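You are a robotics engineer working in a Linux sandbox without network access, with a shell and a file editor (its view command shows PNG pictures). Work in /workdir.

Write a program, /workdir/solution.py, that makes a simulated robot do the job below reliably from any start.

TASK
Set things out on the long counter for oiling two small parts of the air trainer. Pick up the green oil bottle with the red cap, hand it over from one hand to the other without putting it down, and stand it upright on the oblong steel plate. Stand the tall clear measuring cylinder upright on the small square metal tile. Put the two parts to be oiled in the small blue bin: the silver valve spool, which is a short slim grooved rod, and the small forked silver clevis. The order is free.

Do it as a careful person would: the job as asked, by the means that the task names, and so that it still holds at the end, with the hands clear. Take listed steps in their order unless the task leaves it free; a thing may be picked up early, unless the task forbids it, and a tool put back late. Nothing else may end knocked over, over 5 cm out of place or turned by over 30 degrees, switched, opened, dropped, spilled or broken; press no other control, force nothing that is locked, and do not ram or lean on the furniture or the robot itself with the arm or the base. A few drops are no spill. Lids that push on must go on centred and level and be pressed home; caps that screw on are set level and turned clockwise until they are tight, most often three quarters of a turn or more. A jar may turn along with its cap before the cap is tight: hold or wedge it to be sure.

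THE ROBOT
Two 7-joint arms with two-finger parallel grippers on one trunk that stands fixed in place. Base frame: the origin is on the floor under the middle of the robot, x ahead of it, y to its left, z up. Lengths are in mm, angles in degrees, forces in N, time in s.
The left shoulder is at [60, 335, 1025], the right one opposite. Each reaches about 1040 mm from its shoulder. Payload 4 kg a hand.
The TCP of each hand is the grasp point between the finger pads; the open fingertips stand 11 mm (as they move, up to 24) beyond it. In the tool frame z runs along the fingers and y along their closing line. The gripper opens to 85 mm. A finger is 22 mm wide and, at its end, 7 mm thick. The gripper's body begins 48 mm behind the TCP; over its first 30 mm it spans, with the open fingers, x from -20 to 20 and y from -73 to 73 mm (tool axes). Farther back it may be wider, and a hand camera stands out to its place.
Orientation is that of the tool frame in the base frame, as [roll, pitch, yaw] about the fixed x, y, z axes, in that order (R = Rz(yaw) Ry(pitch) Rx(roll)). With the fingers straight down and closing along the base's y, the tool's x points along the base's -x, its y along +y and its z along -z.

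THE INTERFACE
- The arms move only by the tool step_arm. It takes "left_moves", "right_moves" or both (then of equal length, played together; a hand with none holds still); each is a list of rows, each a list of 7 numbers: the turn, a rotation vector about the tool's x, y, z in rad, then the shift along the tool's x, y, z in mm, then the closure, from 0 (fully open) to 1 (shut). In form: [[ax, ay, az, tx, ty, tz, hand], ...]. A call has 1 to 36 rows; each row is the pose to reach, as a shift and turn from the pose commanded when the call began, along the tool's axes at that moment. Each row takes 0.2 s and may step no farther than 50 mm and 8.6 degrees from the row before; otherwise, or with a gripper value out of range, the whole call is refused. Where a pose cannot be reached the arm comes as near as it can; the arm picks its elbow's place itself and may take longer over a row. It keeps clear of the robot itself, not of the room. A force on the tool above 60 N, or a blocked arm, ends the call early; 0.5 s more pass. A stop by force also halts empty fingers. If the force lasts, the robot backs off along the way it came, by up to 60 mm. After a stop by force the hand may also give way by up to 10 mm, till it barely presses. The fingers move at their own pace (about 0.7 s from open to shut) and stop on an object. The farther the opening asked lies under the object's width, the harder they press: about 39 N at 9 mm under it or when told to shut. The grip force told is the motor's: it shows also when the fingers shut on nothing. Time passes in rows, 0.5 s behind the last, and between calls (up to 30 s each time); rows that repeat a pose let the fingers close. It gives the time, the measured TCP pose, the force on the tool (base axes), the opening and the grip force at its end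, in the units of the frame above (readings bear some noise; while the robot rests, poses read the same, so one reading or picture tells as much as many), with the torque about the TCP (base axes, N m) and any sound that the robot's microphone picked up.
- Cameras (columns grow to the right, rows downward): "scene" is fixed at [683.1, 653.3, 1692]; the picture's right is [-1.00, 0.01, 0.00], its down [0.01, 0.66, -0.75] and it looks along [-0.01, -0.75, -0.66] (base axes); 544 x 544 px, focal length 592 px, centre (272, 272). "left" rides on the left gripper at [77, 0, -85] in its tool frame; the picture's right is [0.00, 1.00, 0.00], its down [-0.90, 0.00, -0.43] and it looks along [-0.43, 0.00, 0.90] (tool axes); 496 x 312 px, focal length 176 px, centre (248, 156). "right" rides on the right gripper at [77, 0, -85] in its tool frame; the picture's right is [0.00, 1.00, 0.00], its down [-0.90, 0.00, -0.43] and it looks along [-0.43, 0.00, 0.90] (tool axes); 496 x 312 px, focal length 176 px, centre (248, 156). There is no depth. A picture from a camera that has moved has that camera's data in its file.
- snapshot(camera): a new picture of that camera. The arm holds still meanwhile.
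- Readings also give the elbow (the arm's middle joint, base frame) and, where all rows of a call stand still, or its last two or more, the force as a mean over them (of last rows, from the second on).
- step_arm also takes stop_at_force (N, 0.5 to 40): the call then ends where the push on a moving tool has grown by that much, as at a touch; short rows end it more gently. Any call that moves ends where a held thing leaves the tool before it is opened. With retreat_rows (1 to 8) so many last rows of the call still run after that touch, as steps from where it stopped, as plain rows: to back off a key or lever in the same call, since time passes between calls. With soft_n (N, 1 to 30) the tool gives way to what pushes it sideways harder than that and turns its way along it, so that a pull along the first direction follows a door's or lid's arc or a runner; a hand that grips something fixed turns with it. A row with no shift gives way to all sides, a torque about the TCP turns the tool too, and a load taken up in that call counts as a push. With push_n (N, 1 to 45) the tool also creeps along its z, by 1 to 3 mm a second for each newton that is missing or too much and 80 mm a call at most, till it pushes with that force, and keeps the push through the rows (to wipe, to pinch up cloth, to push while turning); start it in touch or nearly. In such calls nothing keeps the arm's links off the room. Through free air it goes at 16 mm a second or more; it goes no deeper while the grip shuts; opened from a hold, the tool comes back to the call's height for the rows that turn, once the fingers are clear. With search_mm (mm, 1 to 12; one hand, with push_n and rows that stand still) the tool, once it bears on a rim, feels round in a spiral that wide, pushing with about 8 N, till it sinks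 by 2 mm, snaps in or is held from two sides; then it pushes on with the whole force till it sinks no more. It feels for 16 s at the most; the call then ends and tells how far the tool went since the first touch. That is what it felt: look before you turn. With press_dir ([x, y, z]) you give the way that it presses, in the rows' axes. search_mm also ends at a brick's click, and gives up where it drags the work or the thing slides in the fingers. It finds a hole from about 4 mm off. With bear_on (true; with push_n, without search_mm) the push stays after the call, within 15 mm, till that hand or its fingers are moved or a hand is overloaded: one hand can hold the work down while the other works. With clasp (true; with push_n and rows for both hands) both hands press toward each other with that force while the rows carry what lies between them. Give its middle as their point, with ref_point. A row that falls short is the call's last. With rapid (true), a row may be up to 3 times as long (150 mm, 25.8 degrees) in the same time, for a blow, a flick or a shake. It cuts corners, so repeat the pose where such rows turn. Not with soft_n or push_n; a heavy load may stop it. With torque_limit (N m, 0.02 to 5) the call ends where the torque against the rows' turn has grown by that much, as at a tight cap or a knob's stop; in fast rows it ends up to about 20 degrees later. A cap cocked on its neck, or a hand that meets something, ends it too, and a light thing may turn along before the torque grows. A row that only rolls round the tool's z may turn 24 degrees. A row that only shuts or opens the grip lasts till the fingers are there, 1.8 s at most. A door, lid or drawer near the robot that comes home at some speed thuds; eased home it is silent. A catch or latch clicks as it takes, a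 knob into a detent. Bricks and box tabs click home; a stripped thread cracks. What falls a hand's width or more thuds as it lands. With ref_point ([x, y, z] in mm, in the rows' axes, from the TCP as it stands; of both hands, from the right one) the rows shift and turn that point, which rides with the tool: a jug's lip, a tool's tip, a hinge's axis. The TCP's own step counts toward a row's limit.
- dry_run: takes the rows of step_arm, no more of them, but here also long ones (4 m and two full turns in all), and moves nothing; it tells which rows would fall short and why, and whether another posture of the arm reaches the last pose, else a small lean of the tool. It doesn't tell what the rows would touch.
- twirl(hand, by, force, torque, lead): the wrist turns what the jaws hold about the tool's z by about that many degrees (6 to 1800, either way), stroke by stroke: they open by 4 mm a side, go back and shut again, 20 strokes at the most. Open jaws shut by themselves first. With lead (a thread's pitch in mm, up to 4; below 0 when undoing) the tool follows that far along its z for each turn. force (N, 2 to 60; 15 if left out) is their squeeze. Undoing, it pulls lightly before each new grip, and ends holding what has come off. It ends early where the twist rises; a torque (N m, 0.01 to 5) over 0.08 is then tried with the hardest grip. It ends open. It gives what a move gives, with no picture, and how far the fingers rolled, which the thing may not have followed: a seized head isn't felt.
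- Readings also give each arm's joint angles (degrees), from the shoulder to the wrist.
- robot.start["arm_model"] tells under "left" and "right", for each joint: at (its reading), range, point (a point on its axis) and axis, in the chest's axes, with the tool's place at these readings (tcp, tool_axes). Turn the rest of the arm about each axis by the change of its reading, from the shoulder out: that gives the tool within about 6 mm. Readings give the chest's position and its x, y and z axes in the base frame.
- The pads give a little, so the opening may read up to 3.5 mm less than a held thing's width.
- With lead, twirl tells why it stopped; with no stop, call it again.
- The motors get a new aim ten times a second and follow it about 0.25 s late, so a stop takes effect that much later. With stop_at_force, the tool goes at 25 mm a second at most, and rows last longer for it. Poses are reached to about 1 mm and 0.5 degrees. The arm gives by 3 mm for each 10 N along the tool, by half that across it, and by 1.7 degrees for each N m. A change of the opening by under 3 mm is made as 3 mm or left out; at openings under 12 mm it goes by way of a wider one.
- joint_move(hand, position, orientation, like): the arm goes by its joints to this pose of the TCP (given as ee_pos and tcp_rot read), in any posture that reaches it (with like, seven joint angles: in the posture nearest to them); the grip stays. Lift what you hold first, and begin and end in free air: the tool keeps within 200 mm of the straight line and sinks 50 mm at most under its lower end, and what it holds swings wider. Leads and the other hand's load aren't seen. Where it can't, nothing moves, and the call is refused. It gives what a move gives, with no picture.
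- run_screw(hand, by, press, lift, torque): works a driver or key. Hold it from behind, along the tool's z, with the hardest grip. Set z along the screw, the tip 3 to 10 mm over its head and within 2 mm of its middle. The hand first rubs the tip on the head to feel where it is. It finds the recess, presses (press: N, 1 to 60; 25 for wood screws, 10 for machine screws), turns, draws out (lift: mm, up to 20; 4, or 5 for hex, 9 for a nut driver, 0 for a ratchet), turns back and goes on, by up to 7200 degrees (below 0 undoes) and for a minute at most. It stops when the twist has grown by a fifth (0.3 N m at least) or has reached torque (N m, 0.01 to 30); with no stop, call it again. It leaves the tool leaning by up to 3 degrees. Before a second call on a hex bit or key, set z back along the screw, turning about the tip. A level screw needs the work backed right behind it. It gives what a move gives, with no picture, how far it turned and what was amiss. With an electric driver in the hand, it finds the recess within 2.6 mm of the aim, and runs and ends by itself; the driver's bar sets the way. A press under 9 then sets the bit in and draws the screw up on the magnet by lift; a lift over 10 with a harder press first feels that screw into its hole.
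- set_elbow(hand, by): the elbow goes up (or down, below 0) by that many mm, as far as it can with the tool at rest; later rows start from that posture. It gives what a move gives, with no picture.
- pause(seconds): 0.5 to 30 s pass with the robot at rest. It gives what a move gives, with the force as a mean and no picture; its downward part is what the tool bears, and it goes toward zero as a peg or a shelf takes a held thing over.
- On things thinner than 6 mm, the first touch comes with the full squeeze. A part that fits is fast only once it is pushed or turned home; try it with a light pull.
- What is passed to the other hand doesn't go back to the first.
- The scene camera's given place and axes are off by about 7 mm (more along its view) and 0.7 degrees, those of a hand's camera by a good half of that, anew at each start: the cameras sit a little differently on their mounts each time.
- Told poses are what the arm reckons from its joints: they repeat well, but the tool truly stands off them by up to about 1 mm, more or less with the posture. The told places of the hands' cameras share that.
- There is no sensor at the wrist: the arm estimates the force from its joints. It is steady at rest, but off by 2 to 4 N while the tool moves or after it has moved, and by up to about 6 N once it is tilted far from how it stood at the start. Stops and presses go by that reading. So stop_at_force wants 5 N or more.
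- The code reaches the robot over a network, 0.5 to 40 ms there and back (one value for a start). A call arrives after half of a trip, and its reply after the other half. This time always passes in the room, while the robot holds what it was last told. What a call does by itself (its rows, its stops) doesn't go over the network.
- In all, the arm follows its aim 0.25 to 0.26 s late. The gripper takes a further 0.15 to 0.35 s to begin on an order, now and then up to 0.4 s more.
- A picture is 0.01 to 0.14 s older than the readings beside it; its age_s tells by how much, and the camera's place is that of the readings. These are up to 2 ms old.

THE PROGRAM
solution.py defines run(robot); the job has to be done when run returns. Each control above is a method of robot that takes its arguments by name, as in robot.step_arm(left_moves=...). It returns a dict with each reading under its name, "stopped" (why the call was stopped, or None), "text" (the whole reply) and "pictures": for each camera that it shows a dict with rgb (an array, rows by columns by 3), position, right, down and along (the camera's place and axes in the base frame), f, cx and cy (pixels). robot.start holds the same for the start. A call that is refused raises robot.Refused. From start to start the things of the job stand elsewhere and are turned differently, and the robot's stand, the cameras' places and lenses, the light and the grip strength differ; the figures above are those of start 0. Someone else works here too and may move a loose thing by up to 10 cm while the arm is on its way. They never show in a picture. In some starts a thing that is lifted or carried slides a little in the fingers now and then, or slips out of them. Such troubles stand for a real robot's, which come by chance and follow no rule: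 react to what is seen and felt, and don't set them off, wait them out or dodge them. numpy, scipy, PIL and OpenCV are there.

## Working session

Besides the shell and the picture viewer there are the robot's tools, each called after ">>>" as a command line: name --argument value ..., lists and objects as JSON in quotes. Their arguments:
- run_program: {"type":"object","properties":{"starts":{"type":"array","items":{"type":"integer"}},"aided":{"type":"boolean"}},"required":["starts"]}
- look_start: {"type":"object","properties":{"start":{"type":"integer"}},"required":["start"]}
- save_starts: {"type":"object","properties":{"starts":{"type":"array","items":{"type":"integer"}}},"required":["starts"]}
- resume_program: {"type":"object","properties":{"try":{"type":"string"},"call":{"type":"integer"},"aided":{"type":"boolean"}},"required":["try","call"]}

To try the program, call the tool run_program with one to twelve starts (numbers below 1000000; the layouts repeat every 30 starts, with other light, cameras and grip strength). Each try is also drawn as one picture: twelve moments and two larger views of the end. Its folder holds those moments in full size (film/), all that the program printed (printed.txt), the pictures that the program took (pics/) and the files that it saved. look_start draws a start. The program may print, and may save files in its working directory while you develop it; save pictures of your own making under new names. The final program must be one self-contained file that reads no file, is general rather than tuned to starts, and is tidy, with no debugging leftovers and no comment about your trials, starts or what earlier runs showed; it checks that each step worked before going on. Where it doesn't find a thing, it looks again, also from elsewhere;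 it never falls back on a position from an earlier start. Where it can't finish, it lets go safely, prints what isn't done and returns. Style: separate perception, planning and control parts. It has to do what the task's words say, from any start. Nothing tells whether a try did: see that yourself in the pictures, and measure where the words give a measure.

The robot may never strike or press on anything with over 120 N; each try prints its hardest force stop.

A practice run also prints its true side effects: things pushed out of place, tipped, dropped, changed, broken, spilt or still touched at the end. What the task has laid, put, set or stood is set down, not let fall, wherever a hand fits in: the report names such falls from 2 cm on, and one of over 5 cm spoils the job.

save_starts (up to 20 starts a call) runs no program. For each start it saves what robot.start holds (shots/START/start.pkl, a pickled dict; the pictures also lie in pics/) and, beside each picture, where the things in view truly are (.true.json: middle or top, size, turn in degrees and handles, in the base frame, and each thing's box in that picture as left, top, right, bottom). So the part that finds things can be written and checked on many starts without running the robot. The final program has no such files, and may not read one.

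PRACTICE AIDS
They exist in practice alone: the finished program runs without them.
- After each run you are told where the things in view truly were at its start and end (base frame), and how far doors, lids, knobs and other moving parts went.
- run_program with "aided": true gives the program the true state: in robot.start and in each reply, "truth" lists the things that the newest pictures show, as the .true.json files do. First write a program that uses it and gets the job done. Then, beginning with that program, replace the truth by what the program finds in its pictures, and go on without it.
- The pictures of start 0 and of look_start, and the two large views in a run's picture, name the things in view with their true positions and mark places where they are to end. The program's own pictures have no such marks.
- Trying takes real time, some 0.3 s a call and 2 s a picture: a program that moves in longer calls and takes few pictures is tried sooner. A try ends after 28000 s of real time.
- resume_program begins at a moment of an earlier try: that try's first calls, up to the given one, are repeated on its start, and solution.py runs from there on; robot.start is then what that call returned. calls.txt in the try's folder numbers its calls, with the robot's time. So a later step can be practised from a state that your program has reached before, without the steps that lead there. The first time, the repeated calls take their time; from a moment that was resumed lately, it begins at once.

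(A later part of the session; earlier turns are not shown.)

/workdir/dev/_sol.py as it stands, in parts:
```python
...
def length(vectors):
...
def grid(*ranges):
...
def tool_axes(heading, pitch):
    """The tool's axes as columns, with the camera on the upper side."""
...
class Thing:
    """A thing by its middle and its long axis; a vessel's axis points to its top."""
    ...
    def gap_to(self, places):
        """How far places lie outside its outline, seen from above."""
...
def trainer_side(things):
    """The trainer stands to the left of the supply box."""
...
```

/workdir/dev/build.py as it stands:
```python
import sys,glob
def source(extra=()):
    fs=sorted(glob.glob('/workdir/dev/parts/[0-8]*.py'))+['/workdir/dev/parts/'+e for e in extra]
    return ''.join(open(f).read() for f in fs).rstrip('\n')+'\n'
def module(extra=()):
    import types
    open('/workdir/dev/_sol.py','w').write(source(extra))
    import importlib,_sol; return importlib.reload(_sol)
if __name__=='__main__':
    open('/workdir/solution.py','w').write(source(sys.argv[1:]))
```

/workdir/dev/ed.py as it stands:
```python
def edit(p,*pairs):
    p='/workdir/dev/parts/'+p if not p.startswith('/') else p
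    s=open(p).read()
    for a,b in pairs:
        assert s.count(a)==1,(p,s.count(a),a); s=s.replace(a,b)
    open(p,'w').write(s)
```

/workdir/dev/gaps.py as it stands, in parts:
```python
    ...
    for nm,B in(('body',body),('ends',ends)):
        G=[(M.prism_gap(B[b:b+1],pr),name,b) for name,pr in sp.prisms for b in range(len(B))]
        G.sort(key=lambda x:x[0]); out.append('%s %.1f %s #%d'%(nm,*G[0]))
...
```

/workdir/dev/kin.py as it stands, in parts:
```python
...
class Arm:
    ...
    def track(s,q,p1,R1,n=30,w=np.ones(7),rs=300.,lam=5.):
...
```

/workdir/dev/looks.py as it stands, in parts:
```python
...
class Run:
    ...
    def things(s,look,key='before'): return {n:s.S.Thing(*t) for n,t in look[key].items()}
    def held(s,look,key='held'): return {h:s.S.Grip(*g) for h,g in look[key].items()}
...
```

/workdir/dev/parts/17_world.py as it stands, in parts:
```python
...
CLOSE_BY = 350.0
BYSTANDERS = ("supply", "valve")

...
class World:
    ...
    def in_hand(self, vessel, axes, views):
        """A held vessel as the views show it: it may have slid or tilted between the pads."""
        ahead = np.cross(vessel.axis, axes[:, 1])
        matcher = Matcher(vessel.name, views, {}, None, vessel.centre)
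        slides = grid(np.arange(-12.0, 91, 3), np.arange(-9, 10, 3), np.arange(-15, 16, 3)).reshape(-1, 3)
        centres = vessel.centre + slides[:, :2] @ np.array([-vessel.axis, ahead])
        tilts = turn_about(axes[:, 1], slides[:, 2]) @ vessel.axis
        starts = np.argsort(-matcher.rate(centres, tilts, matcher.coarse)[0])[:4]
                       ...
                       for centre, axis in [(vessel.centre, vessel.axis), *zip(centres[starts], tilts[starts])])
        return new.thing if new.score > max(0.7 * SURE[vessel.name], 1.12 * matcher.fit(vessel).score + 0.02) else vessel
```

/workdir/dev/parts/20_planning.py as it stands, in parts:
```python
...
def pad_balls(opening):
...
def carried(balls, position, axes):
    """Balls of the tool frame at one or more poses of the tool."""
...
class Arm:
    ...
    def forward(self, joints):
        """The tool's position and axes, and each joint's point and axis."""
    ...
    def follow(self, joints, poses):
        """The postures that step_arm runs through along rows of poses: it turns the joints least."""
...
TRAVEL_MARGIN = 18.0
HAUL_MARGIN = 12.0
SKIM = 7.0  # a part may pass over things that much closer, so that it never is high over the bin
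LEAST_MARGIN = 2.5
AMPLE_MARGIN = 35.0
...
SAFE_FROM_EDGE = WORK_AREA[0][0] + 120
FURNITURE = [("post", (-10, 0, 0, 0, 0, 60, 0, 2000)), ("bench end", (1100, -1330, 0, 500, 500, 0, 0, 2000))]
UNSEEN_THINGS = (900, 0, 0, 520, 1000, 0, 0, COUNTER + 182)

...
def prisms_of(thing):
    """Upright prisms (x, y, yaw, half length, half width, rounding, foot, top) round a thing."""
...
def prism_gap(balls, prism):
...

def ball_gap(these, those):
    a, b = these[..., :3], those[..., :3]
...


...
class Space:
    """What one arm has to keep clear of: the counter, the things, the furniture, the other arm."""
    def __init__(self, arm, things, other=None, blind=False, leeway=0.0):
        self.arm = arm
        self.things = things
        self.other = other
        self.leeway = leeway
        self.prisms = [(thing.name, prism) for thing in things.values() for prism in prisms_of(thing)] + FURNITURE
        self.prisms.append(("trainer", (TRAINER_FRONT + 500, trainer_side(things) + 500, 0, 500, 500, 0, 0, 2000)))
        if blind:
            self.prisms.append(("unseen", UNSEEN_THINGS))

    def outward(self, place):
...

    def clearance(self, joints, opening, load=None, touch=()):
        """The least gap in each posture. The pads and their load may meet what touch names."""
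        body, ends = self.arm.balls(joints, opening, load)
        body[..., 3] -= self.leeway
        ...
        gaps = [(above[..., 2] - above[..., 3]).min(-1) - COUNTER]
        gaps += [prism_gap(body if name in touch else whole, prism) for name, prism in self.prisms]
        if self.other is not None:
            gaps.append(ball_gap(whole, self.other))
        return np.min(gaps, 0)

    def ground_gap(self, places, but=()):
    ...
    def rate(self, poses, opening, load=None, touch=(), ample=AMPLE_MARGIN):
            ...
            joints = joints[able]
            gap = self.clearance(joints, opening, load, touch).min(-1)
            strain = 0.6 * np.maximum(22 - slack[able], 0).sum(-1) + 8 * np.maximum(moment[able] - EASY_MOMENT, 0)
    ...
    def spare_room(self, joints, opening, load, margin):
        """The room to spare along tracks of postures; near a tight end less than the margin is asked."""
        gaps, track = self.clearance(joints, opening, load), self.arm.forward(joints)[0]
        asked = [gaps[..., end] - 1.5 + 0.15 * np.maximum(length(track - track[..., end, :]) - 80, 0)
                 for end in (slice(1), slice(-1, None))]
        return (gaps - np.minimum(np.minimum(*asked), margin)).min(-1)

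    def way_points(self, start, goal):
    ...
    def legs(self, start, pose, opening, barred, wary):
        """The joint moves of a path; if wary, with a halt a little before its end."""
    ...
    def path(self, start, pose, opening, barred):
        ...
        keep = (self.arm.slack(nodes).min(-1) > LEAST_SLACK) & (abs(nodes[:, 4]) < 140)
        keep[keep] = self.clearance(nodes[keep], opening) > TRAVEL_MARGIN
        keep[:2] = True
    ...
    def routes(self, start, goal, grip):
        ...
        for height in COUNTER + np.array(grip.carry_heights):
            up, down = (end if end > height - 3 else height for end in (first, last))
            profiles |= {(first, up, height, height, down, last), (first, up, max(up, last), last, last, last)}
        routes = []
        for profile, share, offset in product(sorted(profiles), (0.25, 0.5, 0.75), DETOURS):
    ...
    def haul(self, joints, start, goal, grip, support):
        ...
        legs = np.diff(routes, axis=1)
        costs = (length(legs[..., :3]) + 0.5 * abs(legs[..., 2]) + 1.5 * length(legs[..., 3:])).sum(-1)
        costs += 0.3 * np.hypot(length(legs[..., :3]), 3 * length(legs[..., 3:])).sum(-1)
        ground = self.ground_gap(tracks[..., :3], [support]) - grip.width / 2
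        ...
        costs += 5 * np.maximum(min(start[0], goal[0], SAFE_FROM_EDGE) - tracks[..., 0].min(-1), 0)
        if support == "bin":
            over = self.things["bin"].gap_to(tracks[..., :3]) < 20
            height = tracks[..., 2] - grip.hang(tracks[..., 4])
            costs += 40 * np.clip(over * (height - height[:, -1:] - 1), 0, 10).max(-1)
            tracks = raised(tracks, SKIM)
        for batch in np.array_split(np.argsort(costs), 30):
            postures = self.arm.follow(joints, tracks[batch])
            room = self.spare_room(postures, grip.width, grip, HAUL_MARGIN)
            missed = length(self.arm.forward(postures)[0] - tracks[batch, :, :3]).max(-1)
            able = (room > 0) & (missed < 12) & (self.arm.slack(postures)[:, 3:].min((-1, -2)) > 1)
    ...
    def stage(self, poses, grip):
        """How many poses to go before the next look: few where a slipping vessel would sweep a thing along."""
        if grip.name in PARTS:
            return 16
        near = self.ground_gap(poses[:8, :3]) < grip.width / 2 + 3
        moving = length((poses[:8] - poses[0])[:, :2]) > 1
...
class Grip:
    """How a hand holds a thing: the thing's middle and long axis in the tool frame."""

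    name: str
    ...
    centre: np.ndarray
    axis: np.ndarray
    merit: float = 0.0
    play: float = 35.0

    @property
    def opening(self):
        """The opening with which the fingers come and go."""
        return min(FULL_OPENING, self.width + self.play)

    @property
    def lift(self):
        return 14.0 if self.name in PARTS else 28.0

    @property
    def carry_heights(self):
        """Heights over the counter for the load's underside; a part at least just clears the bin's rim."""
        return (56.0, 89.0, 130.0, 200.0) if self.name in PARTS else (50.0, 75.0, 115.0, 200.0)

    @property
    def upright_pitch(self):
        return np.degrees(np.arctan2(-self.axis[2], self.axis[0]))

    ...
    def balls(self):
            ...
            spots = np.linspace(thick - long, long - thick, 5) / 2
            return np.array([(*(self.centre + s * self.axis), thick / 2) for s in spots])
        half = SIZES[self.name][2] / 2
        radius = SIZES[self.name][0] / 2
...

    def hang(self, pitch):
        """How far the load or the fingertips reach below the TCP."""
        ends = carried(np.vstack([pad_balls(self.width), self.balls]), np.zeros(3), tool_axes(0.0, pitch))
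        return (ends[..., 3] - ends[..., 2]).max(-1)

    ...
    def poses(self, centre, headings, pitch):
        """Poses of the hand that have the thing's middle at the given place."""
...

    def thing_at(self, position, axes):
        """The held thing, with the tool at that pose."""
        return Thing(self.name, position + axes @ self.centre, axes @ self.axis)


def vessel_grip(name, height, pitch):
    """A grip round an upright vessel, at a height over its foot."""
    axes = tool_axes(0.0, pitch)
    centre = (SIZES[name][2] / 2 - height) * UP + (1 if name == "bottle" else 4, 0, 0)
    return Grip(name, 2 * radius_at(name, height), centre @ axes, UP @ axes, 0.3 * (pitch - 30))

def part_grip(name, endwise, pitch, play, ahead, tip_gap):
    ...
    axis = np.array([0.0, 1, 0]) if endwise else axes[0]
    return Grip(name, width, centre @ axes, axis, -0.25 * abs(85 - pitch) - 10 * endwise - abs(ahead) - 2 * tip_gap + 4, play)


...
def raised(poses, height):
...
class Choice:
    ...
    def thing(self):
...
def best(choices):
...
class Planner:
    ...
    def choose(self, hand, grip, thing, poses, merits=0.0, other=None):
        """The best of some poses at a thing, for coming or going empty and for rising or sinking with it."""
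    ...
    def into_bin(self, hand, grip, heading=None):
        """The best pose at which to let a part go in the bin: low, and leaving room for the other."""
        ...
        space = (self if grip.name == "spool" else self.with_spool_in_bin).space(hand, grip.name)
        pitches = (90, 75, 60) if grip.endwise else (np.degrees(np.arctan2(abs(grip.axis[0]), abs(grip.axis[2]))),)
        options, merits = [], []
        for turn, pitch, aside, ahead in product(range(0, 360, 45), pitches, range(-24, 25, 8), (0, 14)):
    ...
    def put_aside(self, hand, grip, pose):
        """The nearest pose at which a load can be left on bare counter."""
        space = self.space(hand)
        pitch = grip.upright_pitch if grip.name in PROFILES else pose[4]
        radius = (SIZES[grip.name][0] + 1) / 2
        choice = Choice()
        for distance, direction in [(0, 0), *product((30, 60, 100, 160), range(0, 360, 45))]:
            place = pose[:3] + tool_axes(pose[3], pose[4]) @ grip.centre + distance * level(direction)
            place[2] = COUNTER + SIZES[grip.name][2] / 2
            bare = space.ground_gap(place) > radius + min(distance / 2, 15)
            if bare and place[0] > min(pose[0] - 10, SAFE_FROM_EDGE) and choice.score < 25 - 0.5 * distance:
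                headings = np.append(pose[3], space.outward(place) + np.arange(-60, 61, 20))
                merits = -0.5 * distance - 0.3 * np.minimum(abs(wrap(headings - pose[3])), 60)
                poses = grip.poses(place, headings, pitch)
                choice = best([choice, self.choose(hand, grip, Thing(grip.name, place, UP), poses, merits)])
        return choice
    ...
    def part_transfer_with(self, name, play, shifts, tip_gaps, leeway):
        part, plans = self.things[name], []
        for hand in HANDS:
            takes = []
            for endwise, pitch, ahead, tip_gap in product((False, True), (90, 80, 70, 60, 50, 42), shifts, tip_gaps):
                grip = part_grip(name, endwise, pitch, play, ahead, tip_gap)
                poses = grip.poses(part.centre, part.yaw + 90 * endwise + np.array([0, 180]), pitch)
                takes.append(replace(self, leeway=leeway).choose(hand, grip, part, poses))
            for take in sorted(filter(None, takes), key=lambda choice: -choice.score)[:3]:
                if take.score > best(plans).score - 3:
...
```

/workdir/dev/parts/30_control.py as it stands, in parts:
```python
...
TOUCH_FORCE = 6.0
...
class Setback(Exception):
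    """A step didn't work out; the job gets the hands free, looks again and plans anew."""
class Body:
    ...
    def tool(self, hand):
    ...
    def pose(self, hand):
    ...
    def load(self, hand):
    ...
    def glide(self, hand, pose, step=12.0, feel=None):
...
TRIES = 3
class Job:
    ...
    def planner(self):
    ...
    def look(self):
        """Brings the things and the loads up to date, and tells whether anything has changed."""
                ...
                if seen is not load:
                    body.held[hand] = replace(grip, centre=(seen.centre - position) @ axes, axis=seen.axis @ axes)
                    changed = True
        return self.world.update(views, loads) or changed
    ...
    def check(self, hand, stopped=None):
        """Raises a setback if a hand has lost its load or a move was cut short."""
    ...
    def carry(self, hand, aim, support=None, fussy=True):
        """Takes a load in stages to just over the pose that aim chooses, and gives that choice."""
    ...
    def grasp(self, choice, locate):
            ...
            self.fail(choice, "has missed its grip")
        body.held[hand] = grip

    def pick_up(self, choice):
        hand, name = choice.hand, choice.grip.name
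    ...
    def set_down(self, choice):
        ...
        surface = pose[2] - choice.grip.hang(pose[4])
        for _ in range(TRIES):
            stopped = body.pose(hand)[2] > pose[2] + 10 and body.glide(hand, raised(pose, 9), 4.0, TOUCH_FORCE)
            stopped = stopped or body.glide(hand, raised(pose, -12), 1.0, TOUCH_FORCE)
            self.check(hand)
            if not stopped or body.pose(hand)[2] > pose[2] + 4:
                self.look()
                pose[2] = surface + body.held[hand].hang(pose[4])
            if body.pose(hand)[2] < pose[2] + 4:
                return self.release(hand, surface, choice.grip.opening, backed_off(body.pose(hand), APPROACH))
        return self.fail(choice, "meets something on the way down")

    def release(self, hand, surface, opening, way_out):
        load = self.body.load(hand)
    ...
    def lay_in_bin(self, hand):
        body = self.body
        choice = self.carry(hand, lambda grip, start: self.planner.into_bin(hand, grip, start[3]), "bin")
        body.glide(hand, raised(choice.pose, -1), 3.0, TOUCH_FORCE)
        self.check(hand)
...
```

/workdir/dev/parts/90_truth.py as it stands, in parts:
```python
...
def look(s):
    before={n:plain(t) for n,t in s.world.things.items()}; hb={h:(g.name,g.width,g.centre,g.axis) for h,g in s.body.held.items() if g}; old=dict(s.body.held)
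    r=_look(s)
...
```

```bash
cd /workdir/dev; cp -r parts parts_ctx5; cat > e1.py <<'E'
from ed import edit
edit('20_planning.py',
('''SKIM = 7.0  # a part may pass over things that much closer, so that it never is high over the bin
''','''CLOSE_MARGIN = 7.0
OVER_RIM = 2.0  # a part skims the bin's rim, so that it can't fall far into the bin
'''),
('''        self.prisms = [(thing.name, prism) for thing in things.values() for prism in prisms_of(thing)] + FURNITURE
        self.prisms.append(("trainer", (TRAINER_FRONT + 500, trainer_side(things) + 500, 0, 500, 500, 0, 0, 2000)))
        if blind:
            self.prisms.append(("unseen", UNSEEN_THINGS))
''','''        self.prisms = {name: prisms_of(thing) for name, thing in things.items()}
        self.prisms["trainer"] = [(TRAINER_FRONT + 500, trainer_side(things) + 500, 0, 500, 500, 0, 0, 2000)]
        self.prisms["room"] = FURNITURE + [UNSEEN_THINGS] * blind
'''),
('''FURNITURE = [("post", (-10, 0, 0, 0, 0, 60, 0, 2000)), ("bench end", (1100, -1330, 0, 500, 500, 0, 0, 2000))]
''','''FURNITURE = [(-10, 0, 0, 0, 0, 60, 0, 2000), (1100, -1330, 0, 500, 500, 0, 0, 2000)]  # the trunk, the counter's end
'''),
('''    def clearance(self, joints, opening, load=None, touch=()):
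        """The least gap in each posture. The pads and their load may meet what touch names."""
''','''    def gaps(self, joints, opening, load=None, touch=()):
        """The gap to each obstacle in each posture. The pads and their load may meet what touch names."""
'''),
('''        gaps += [prism_gap(body if name in touch else whole, prism) for name, prism in self.prisms]
        if self.other is not None:
            gaps.append(ball_gap(whole, self.other))
        return np.min(gaps, 0)
''','''        gaps += [prisms_gap(body if name in touch else whole, prisms) for name, prisms in self.prisms.items()]
        if self.other is not None:
            gaps.append(ball_gap(whole, self.other))
        return np.array(gaps)
'''),
('''def ball_gap(these''','''def prisms_gap(balls, prisms):
    return np.min([prism_gap(balls, prism) for prism in prisms], 0)


def ball_gap(these'''),
('gap = self.clearance(joints, opening, load, touch).min(-1)','gap = self.gaps(joints, opening, load, touch).min((0, -1))'),
('''        gaps, track = self.clearance(joints, opening, load), self.arm.forward(joints)[0]
        asked = [gaps[..., end] - 1.5 + 0.15 * np.maximum(length(track - track[..., end, :]) - 80, 0)
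                 for end in (slice(1), slice(-1, None))]
        return (gaps - np.minimum(np.minimum(*asked), margin)).min(-1)
''','''        gaps, track = self.gaps(joints, opening, load), self.arm.forward(joints)[0]
        asked = margin
        for end, least in ((slice(1), -np.inf), (slice(-1, None), 1.5)):
            tight = np.minimum(np.maximum(gaps[..., end], least), np.maximum(gaps[..., end].min(0), CLOSE_MARGIN))
            asked = np.minimum(asked, tight - 1.5 + 0.15 * np.maximum(length(track - track[..., end, :]) - 80, 0))
        return (gaps - asked).min((0, -1))
'''),
('keep[keep] = self.clearance(nodes[keep], opening) > TRAVEL_MARGIN','keep[keep] = self.gaps(nodes[keep], opening).min(0) > TRAVEL_MARGIN'),
('''            up, down = (end if end > height - 3 else height for end in (first, last))
            profiles |= {(first, up, height, height, down, last), (first, up, max(up, last), last, last, last)}
''','''            up, down = max(first, height), max(last, height)
            profiles |= {(first, up, height, height, down, last), (first, first, height, height, down, last),
                         (first, up, max(up, last), last, last, last)}
'''),
('''        costs = (length(legs[..., :3]) + 0.5 * abs(legs[..., 2]) + 1.5 * length(legs[..., 3:])).sum(-1)
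''','''        costs = (length(legs[..., :2]) + 1.5 * abs(legs[..., 2]) + 1.5 * length(legs[..., 3:])).sum(-1)
        costs += 60 * (legs[:, 1, 2] > 5)
'''),
('''        if support == "bin":
            over = self.things["bin"].gap_to(tracks[..., :3]) < 20
            height = tracks[..., 2] - grip.hang(tracks[..., 4])
            costs += 40 * np.clip(over * (height - height[:, -1:] - 1), 0, 10).max(-1)
            tracks = raised(tracks, SKIM)
        for batch in np.array_split(np.argsort(costs), 30):
            postures = self.arm.follow(joints, tracks[batch])
            room = self.spare_room(postures, grip.width, grip, HAUL_MARGIN)
''','''        space = self
        if support == "bin":
            box = self.things["bin"]
            height = tracks[..., 2] - grip.hang(tracks[..., 4]) - box.top - OVER_RIM
            costs += 130 * np.clip(height * (box.gap_to(tracks[..., :3]) < 20) - 0.3, 0, 3).max(-1)
            sunk = replace(box, centre=box.centre - (HAUL_MARGIN - OVER_RIM + 1) * UP)
            space = Space(self.arm, {**self.things, "bin": sunk}, self.other)
        for batch in np.array_split(np.argsort(costs), 40):
            postures = self.arm.follow(joints, tracks[batch])
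            room = space.spare_room(postures, grip.width, grip, HAUL_MARGIN)
'''),
('''        """How many poses to go before the next look: few where a slipping vessel would sweep a thing along."""
        if grip.name in PARTS:
            return 16
''','''        """How many poses to go before the next look: few where the load might sweep a thing along."""
        if grip.name in PARTS:
            ends = carried(grip.ends, poses[:16, :3], tool_axes(poses[:16, 3], poses[:16, 4]))
            skimming = prisms_gap(ends, self.prisms.get("bin", FURNITURE)) < OVER_RIM + 3
            return max(np.append(skimming, True).argmax(), 1)
'''),
('''        return (56.0, 89.0, 130.0, 200.0) if self.name in PARTS else (50.0, 75.0, 115.0, 200.0)
''','''        return (SIZES["bin"][2] + OVER_RIM, 89.0, 130.0, 200.0) if self.name in PARTS else (50.0, 75.0, 115.0, 200.0)
'''),
('''            return np.array([(*(self.centre + s * self.axis), thick / 2) for s in spots])
''','''            return np.array([(*(self.centre + s * self.axis), thick / 2) for s in spots])
'''),
('''    def hang(self, pitch):
        """How far the load or the fingertips reach below the TCP."""
        ends = carried(np.vstack([pad_balls(self.width), self.balls]), np.zeros(3), tool_axes(0.0, pitch))
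''','''    @property
    def ends(self):
        """Balls round the pads and the held thing."""
        return np.vstack([pad_balls(self.width), self.balls])

    def hang(self, pitch):
        """How far the load or the fingertips reach below the TCP."""
        ends = carried(self.ends, np.zeros(3), tool_axes(0.0, pitch))
'''),
('''        for hand in HANDS:
            takes = []
            for endwise, pitch, ahead, tip_gap in product((False, True), (90, 80, 70, 60, 50, 42), shifts, tip_gaps):
''','''        for endwise, hand in product((False, True), HANDS):
            takes = []
            for pitch, ahead, tip_gap in product((90, 80, 70, 60, 50, 42), shifts, tip_gaps):
'''),
('key=lambda choice: -choice.score)[:3]:','key=lambda choice: -choice.score)[:2]:'),
)
edit('17_world.py',
('''        return new.thing if new.score > max(0.7 * SURE[vessel.name], 1.12 * matcher.fit(vessel).score + 0.02) else vessel
''','''        if new.score < max(0.7 * SURE[vessel.name], 1.12 * matcher.fit(vessel).score + 0.02):
            return vessel
        if new.thing.axis @ vessel.axis < np.cos(np.radians(LEAST_TILT)):
            return new.thing
        return replace(vessel, centre=new.thing.centre) if length(new.thing.centre - vessel.centre) > LEAST_SLIDE else vessel
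'''),
('''BYSTANDERS =''','''LEAST_SLIDE = 10.0
LEAST_TILT = 12.0
BYSTANDERS ='''))
E
python3 e1.py; cat t_plan.py
```

```text
import build,truth,time,sys,numpy as np
S=build.module(); np.set_printoptions(precision=0,suppress=True,linewidth=200)
def setup(s):
    d,seen=truth.load(s); T={}
    for n,t in seen.items():
        if n in truth.NAMES and 'centre' in t: T[truth.NAMES[n]]=S.Thing(truth.NAMES[n],np.array(t['centre'],float),S.UP if truth.NAMES[n] in S.PROFILES else S.level(float(t['yaw'])))
    if 'bin' not in T and 'bin blue' in seen: T['bin']=S.Thing('bin',np.array([*seen['bin blue']['top'][:2],925.]),S.level(float(seen['bin blue']['yaw'])))
    if 'bin' not in T:
        import show; t=show.log('005_start1')[19][3]['bin']; T['bin']=S.Thing('bin',np.array(t['centre'],float),S.level(float(t['yaw'])))
    sp=T['spool'].centre
    T['supply']=S.Thing('supply',np.array([*sp[:2],937.5]),S.level(-98.))
    T.setdefault('valve',S.Thing('valve',np.array([sp[0],sp[1]-800,918]),S.level(-90.)))
    return {h:S.Arm(d['arm_model'][h],np.array(d['chest position'])) for h in S.HANDS},T
def one(s):
    arms,T=setup(s); P=S.Planner(arms,T); todo=list(S.GOALS); out=f'{s}: '; t0=time.time()
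    parked={h:np.vstack(arms[h].balls(arms[h].inverse(S.PARKED[h]),85)) for h in S.HANDS}
    def haul(h,g,a,b,sup):
        sp=P.space(h,g.name,parked[S.OTHER[h]]); q=arms[h].inverse(a); t=time.time(); r=sp.haul(q,a,b,g,sup)
        if r is None: return ' NOHAUL'
        hgt=r[:,2]-g.hang(r[:,4])-900; over=T['bin'].gap_to(r[:,:3])<10
        return ' [%.0f z%.0f%s]'%(S.length(np.diff(r[:,:3],axis=0)).sum(),hgt.max(),' over %.0f-%.0f'%(hgt[over].min(),hgt[over].max()) if sup=='bin' else '')
    while todo:
        c=P.next_take(todo)
        if not c: out+=' STUCK '+str(todo); break
        n=c.grip.name; h=c.hand; g=c.grip; out+=f' | {n[:3]} {h[0]} {c.score:.0f}'; d=P.draw(h,P.things[n]); a=S.raised(c.pose+d,g.lift); out+=' DRAW%.0f'%S.length(d) if S.length(d) else ''
        if c.aside: l=P.stand(h,g,c.aside); out+=' ASIDE %s'%c.aside.centre[:2]+haul(h,g,a,g.hovering(l.pose),None); P=P.having(c.aside); continue
        if c.leave.hand!=h:
            m=P.meeting(c,a)
            if not m: out+=' NOMEET'; break
            out+=' h%.0f meet %.0f'%(g.height,m.score)+haul(h,g,a,m.pose,None)
            b=g.thing_at(m.pose[:3],S.tool_axes(*m.pose[3:])); ob=np.vstack(arms[h].balls(arms[h].inverse(m.pose),g.width)); h=S.OTHER[h]
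            r=P.take_over(h,g,b,ob); g=r.grip
            if not r: out+=' NOREC'; break
            out+=' rec %.0f %.0f p%.0f'%(r.score,r.pose[3],r.pose[4]); a=r.pose
        if n in S.PROFILES: l=P.onto_goal(h,g,a[3]); out+=haul(h,g,a,g.hovering(l.pose),S.GOALS[n])
        else: l=P.into_bin(h,g,a[3]); out+=' drop %.0f'%(l.pose[2]-903-g.hang(l.pose[4]))+haul(h,g,a,g.hovering(l.pose),'bin')
        th=g.thing_at(l.pose[:3],S.tool_axes(*l.pose[3:]))
        if n in S.PARTS: th=S.Thing(n,np.array([*th.centre[:2],903+S.SIZES[n][2]/2]),S.level(th.yaw))
        P=P.having(th); todo.remove(n)
    return out+' %.0fs'%(time.time()-t0)
if __name__=='__main__':
    from multiprocessing import Pool
    with Pool(2) as p:
        for o in p.imap(one,[int(a) for a in sys.argv[1:]] or range(20)): print(o)
```

```bash
cd /workdir/dev; cat > e2.py <<'E'
from ed import edit
edit('20_planning.py',
('''            skimming = prisms_gap(ends, self.prisms.get("bin", FURNITURE)) < OVER_RIM + 3
''','''            skimming = prisms_gap(ends, sum(self.prisms.values(), [])) < OVER_RIM + 3
'''),
('''    """How a hand holds a thing: the thing's middle and long axis in the tool frame."""
''','''    """How a hand holds a thing: the thing's middle, long axis and upward direction in the tool frame."""
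'''),
('''    axis: np.ndarray
    merit: float = 0.0
''','''    axis: np.ndarray
    up: np.ndarray
    merit: float = 0.0
'''),
('np.arctan2(-self.axis[2], self.axis[0])','np.arctan2(-self.up[2], self.up[0])'),
('''            return np.array([(*(self.centre + s * self.axis), thick / 2) for s in spots])
''','''            frame = np.array([self.axis, np.cross(self.axis, self.up), self.up])
            corners = grid(*[(-1, 1)] * 3).reshape(-1, 3) * (np.array(SIZES[self.name]) / 2 - 1) @ frame
            return np.array([(*(self.centre + s * self.axis), thick / 2) for s in spots]
                            + [(*(self.centre + corner), 1) for corner in corners if self.name == "clevis"])
'''),
('centre @ axes, UP @ axes, 0.3 * (pitch - 30))','centre @ axes, UP @ axes, UP @ axes, 0.3 * (pitch - 30))'),
('''    return Grip(name, width, centre @ axes, axis, -0.25 * abs(85 - pitch) - 10 * endwise - abs(ahead) - 2 * tip_gap + 4, play)
''','''    merit = 4 - 0.25 * abs(85 - pitch) - 10 * endwise - abs(ahead) - 2 * tip_gap
    return Grip(name, width, centre @ axes, axis, UP @ axes, merit, play)
'''),
('''        pitches = (90, 75, 60) if grip.endwise else (np.degrees(np.arctan2(abs(grip.axis[0]), abs(grip.axis[2]))),)
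''','''        pitches = (90, 75, 60) if grip.endwise else (grip.upright_pitch,)
'''),
('''        pitch = grip.upright_pitch if grip.name in PROFILES else pose[4]
        radius''','''        radius'''),
('poses = grip.poses(place, headings, pitch)\n                choice = best([choice, self.choose(hand, grip, Thing','poses = grip.poses(place, headings, grip.upright_pitch)\n                choice = best([choice, self.choose(hand, grip, Thing'),
('''    def thing_at(self, position, axes):
        """The held thing, with the tool at that pose."""
        return Thing(self.name, position + axes @ self.centre, axes @ self.axis)
''','''    def thing_at(self, position, axes):
        """The held thing, with the tool at that pose."""
        return Thing(self.name, position + axes @ self.centre, axes @ self.axis)

    def holding(self, centre, position, axes):
        """This grip with the thing's middle at a place, but midway between the pads, and the tool at that pose."""
        return replace(self, centre=(centre - position) @ axes * (1, 0, 1))
'''),
)
edit('30_control.py',
('''body.held[hand] = replace(grip, centre=(seen.centre - position) @ axes, axis=seen.axis @ axes)
''','''axis = seen.axis @ axes
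                    body.held[hand] = replace(grip.holding(seen.centre, position, axes), axis=axis, up=axis)
'''),
('''        body.held[hand] = grip

    def pick_up''','''        body.held[hand] = grip.holding(locate().centre, *body.tool(hand))

    def pick_up'''),
('''        for _ in range(TRIES):
            stopped = body.pose(hand)[2] > pose[2] + 10 and body.glide(hand, raised(pose, 9), 4.0, TOUCH_FORCE)
            stopped = stopped or body.glide(hand, raised(pose, -12), 1.0, TOUCH_FORCE)
            self.check(hand)
            if not stopped or body.pose(hand)[2] > pose[2] + 4:
                self.look()
                pose[2] = surface + body.held[hand].hang(pose[4])
            if body.pose(hand)[2] < pose[2] + 4:
''','''        for _ in range(TRIES):
            before = body.pose(hand)[2]
            stopped = before > pose[2] + 12 and body.glide(hand, raised(pose, 11), 4.0, TOUCH_FORCE)
            stopped = stopped or body.glide(hand, raised(pose, -12), 1.0, TOUCH_FORCE)
            self.check(hand)
            height = body.pose(hand)[2]
            if not stopped or height > pose[2] + 4:
                self.look()
                pose[2] = surface + body.held[hand].hang(pose[4])
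            borne_again = stopped and height > before - 1.5
            if height < pose[2] + (LEAST_SLIDE + 3 if borne_again else 4):
'''),
('''        body = self.body
        choice = self.carry(hand, lambda grip, start: self.planner.into_bin(hand, grip, start[3]), "bin")
''','''        body, box = self.body, self.world.things.get("bin")

        def aim(grip, start):
            if length(self.world.things["bin"].centre - box.centre) > 5:
                body.held[hand] = grip.holding(body.load(hand).centre - 4 * UP, *body.tool(hand))
                raise Setback(f"the bin has moved, so the {grip.name} may hang lower than reckoned")
            return self.planner.into_bin(hand, grip, start[3])

        choice = self.carry(hand, aim, "bin")
'''),
)
E
python3 e2.py; sed -i 's/(g.name,g.width,g.centre,g.axis)/(g.name,g.width,g.centre,g.axis,g.up)/g' parts/90_truth.py; export OMP_NUM_THREADS=1 OPENBLAS_NUM_THREADS=1; time python3 t_plan.py
```

```text
0:  | bot l 18 h88 meet 16 [89 z50] rec 8 56 p14 [388 z50] | cyl r 30 [578 z50] | cle l 34 drop 0 [245 z52 over 52-52] | spo l 0 drop 11 [463 z89 over 52-52] 8s
1:  | bot l 7 DRAW32 h88 meet 21 [66 z50] rec 9 75 p18 [208 z50] | cyl r 36 [262 z50] | cle l 16 drop 6 [514 z52 over 52-52] | spo l 0 drop 11 [251 z89 over 52-52] 7s
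2:  | bot r 8 ASIDE [ 755. -140.] [639 z75] | bot l 8 h88 meet 15 [132 z50] rec 7 67 p18 [418 z50] | cyl r 31 [111 z50] | cle l 24 drop 6 [313 z52 over 52-52] | spo l -2 drop 11 [298 z89 over 52-52] 22s
3:  | bot l 6 DRAW35 h88 meet 20 [167 z50] rec 7 57 p18 [171 z50] | cyl r 34 [581 z50] | cle r 16 drop 0 [422 z52 over 52-52] | spo l -0 drop 11 [228 z89 over 52-52] 9s
4:  | bot l -3 DRAW74 h88 meet 20 [118 z50] rec 9 64 p18 [174 z50] | cyl l 32 [383 z50] | cle l 21 drop 6 [180 z52 over 52-52] | spo l 1 drop 6 [292 z89 over 52-52] 7s
5:  | bot l 18 h88 meet 20 [62 z50] rec 15 93 p18 [291 z50] | cyl l 36 [596 z50] | cle l 17 drop 6 [205 z52 over 52-52] | spo l 1 drop 11 [344 z89 over 52-52] 10s
6:  | bot r 10 h88 meet 12 [497 z50] rec 10 -43 p18 [121 z50] | cyl l 36 [605 z50] | cle r 33 drop 0 [160 z52 over 52-52] | spo l -0 drop 11 [485 z89 over 52-52] 9s
7:  | bot r 17 h88 meet 23 [123 z50] rec 13 -47 p18 [151 z50] | cyl l 34 [271 z50] | cle l 12 drop 6 [190 z52 over 52-52] | spo l 17 drop 0 [387 z89 over 52-52] 9s
8:  | bot r -3 h35 meet 13 [354 z50] rec 5 -47 p22 [214 z50] | cle r 16 drop 6 [239 z52 over 52-52] | cyl r 36 [282 z50] | spo l -3 drop 11 [420 z89 over 52-52] 8s
9:  | cle l 33 drop 0 [217 z52 over 52-52] | cyl l 36 [214 z50] | bot l 9 DRAW24 h88 meet 18 [180 z50] rec 9 76 p18 [203 z50] | spo l 5 drop 11 [253 z89 over 52-52] 8s
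10:  | bot r 2 h35 meet 8 [486 z50] rec 5 -27 p22 [101 z50] | cyl l 36 [176 z50] | cle r -1 drop 16 [429 z52 over 52-52] | spo l -2 drop 6 [371 z89 over 52-52] 10s
11:  | cyl l 36 [321 z50] | bot r 14 h88 meet 11 [434 z50] rec 11 -31 p18 [213 z50] | cle l -1 drop 16 [380 z52 over 52-52] | spo l -2 drop 11 [311 z89 over 52-52] 8s
12:  | cyl l 33 [223 z50] | bot l 18 h88 meet 15 [63 z50] rec 11 71 p18 [471 z50] | cle r 23 drop 11 [467 z52 over 52-52] | spo l -0 drop 6 [318 z89 over 52-52] 11s
13:  | bot r 19 h88 meet 21 [184 z75] rec 16 -91 p18 [102 z50] | cyl l 36 [605 z50] | cle l 15 drop 6 [149 z52 over 52-52] | spo l -2 drop 11 [514 z89 over 52-52] 10s
14:  | cyl l 35 [402 z50] | bot l 19 h88 meet 18 [251 z50] rec 10 88 p18 [167 z50] | cle l 27 drop 0 [188 z52 over 52-52] | spo l 5 drop 11 [251 z89 over 52-52] 7s
15:  | cyl r 33 [348 z50] | bot l 7 DRAW34 h88 meet 21 [85 z50] rec 10 63 p18 [205 z50] | cle r -24 drop 24 [367 z52 over 52-52] | spo l -14 drop 16 [269 z89 over 52-52] 8s
16:  | cyl l 32 [290 z50] | bot l 14 h88 meet 16 [83 z50] rec 9 79 p18 [393 z50] | cle l 23 drop 6 [234 z52 over 52-52] | spo l 3 drop 6 [238 z89 over 52-52] 10s
17:  | bot r 14 h88 meet 12 [237 z50] rec 11 -42 p18 [143 z50] | cle l 23 drop 11 [226 z52 over 52-52] | cyl l 28 [106 z50] | spo l -0 drop 6 [484 z89 over 52-52] 13s
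18:  | cle r 33 drop 0 [348 z52 over 52-52] | cyl l 36 [418 z50] | bot r 15 h88 meet 22 [166 z50] rec 10 -54 p18 [108 z50] | spo l 5 drop 11 [256 z89 over 52-52] 9s
19:  | bot r 15 h88 meet 18 [98 z50] rec 14 -94 p18 [324 z50] | cle r 5 drop -0 [273 z52 over 52-52] | cyl r 35 [636 z50] | spo l 3 drop 6 [437 z89 over 52-52] 13s
real	1m44.452s
user	3m8.152s
sys	0m8.194s
```

```bash
cd /workdir/dev; python3 build.py 90_truth.py; sed -i 's/sp.prisms for b/[(n,p) for n,ps in sp.prisms.items() for p in ps] for b/' gaps.py
```

```text
(no output)
```

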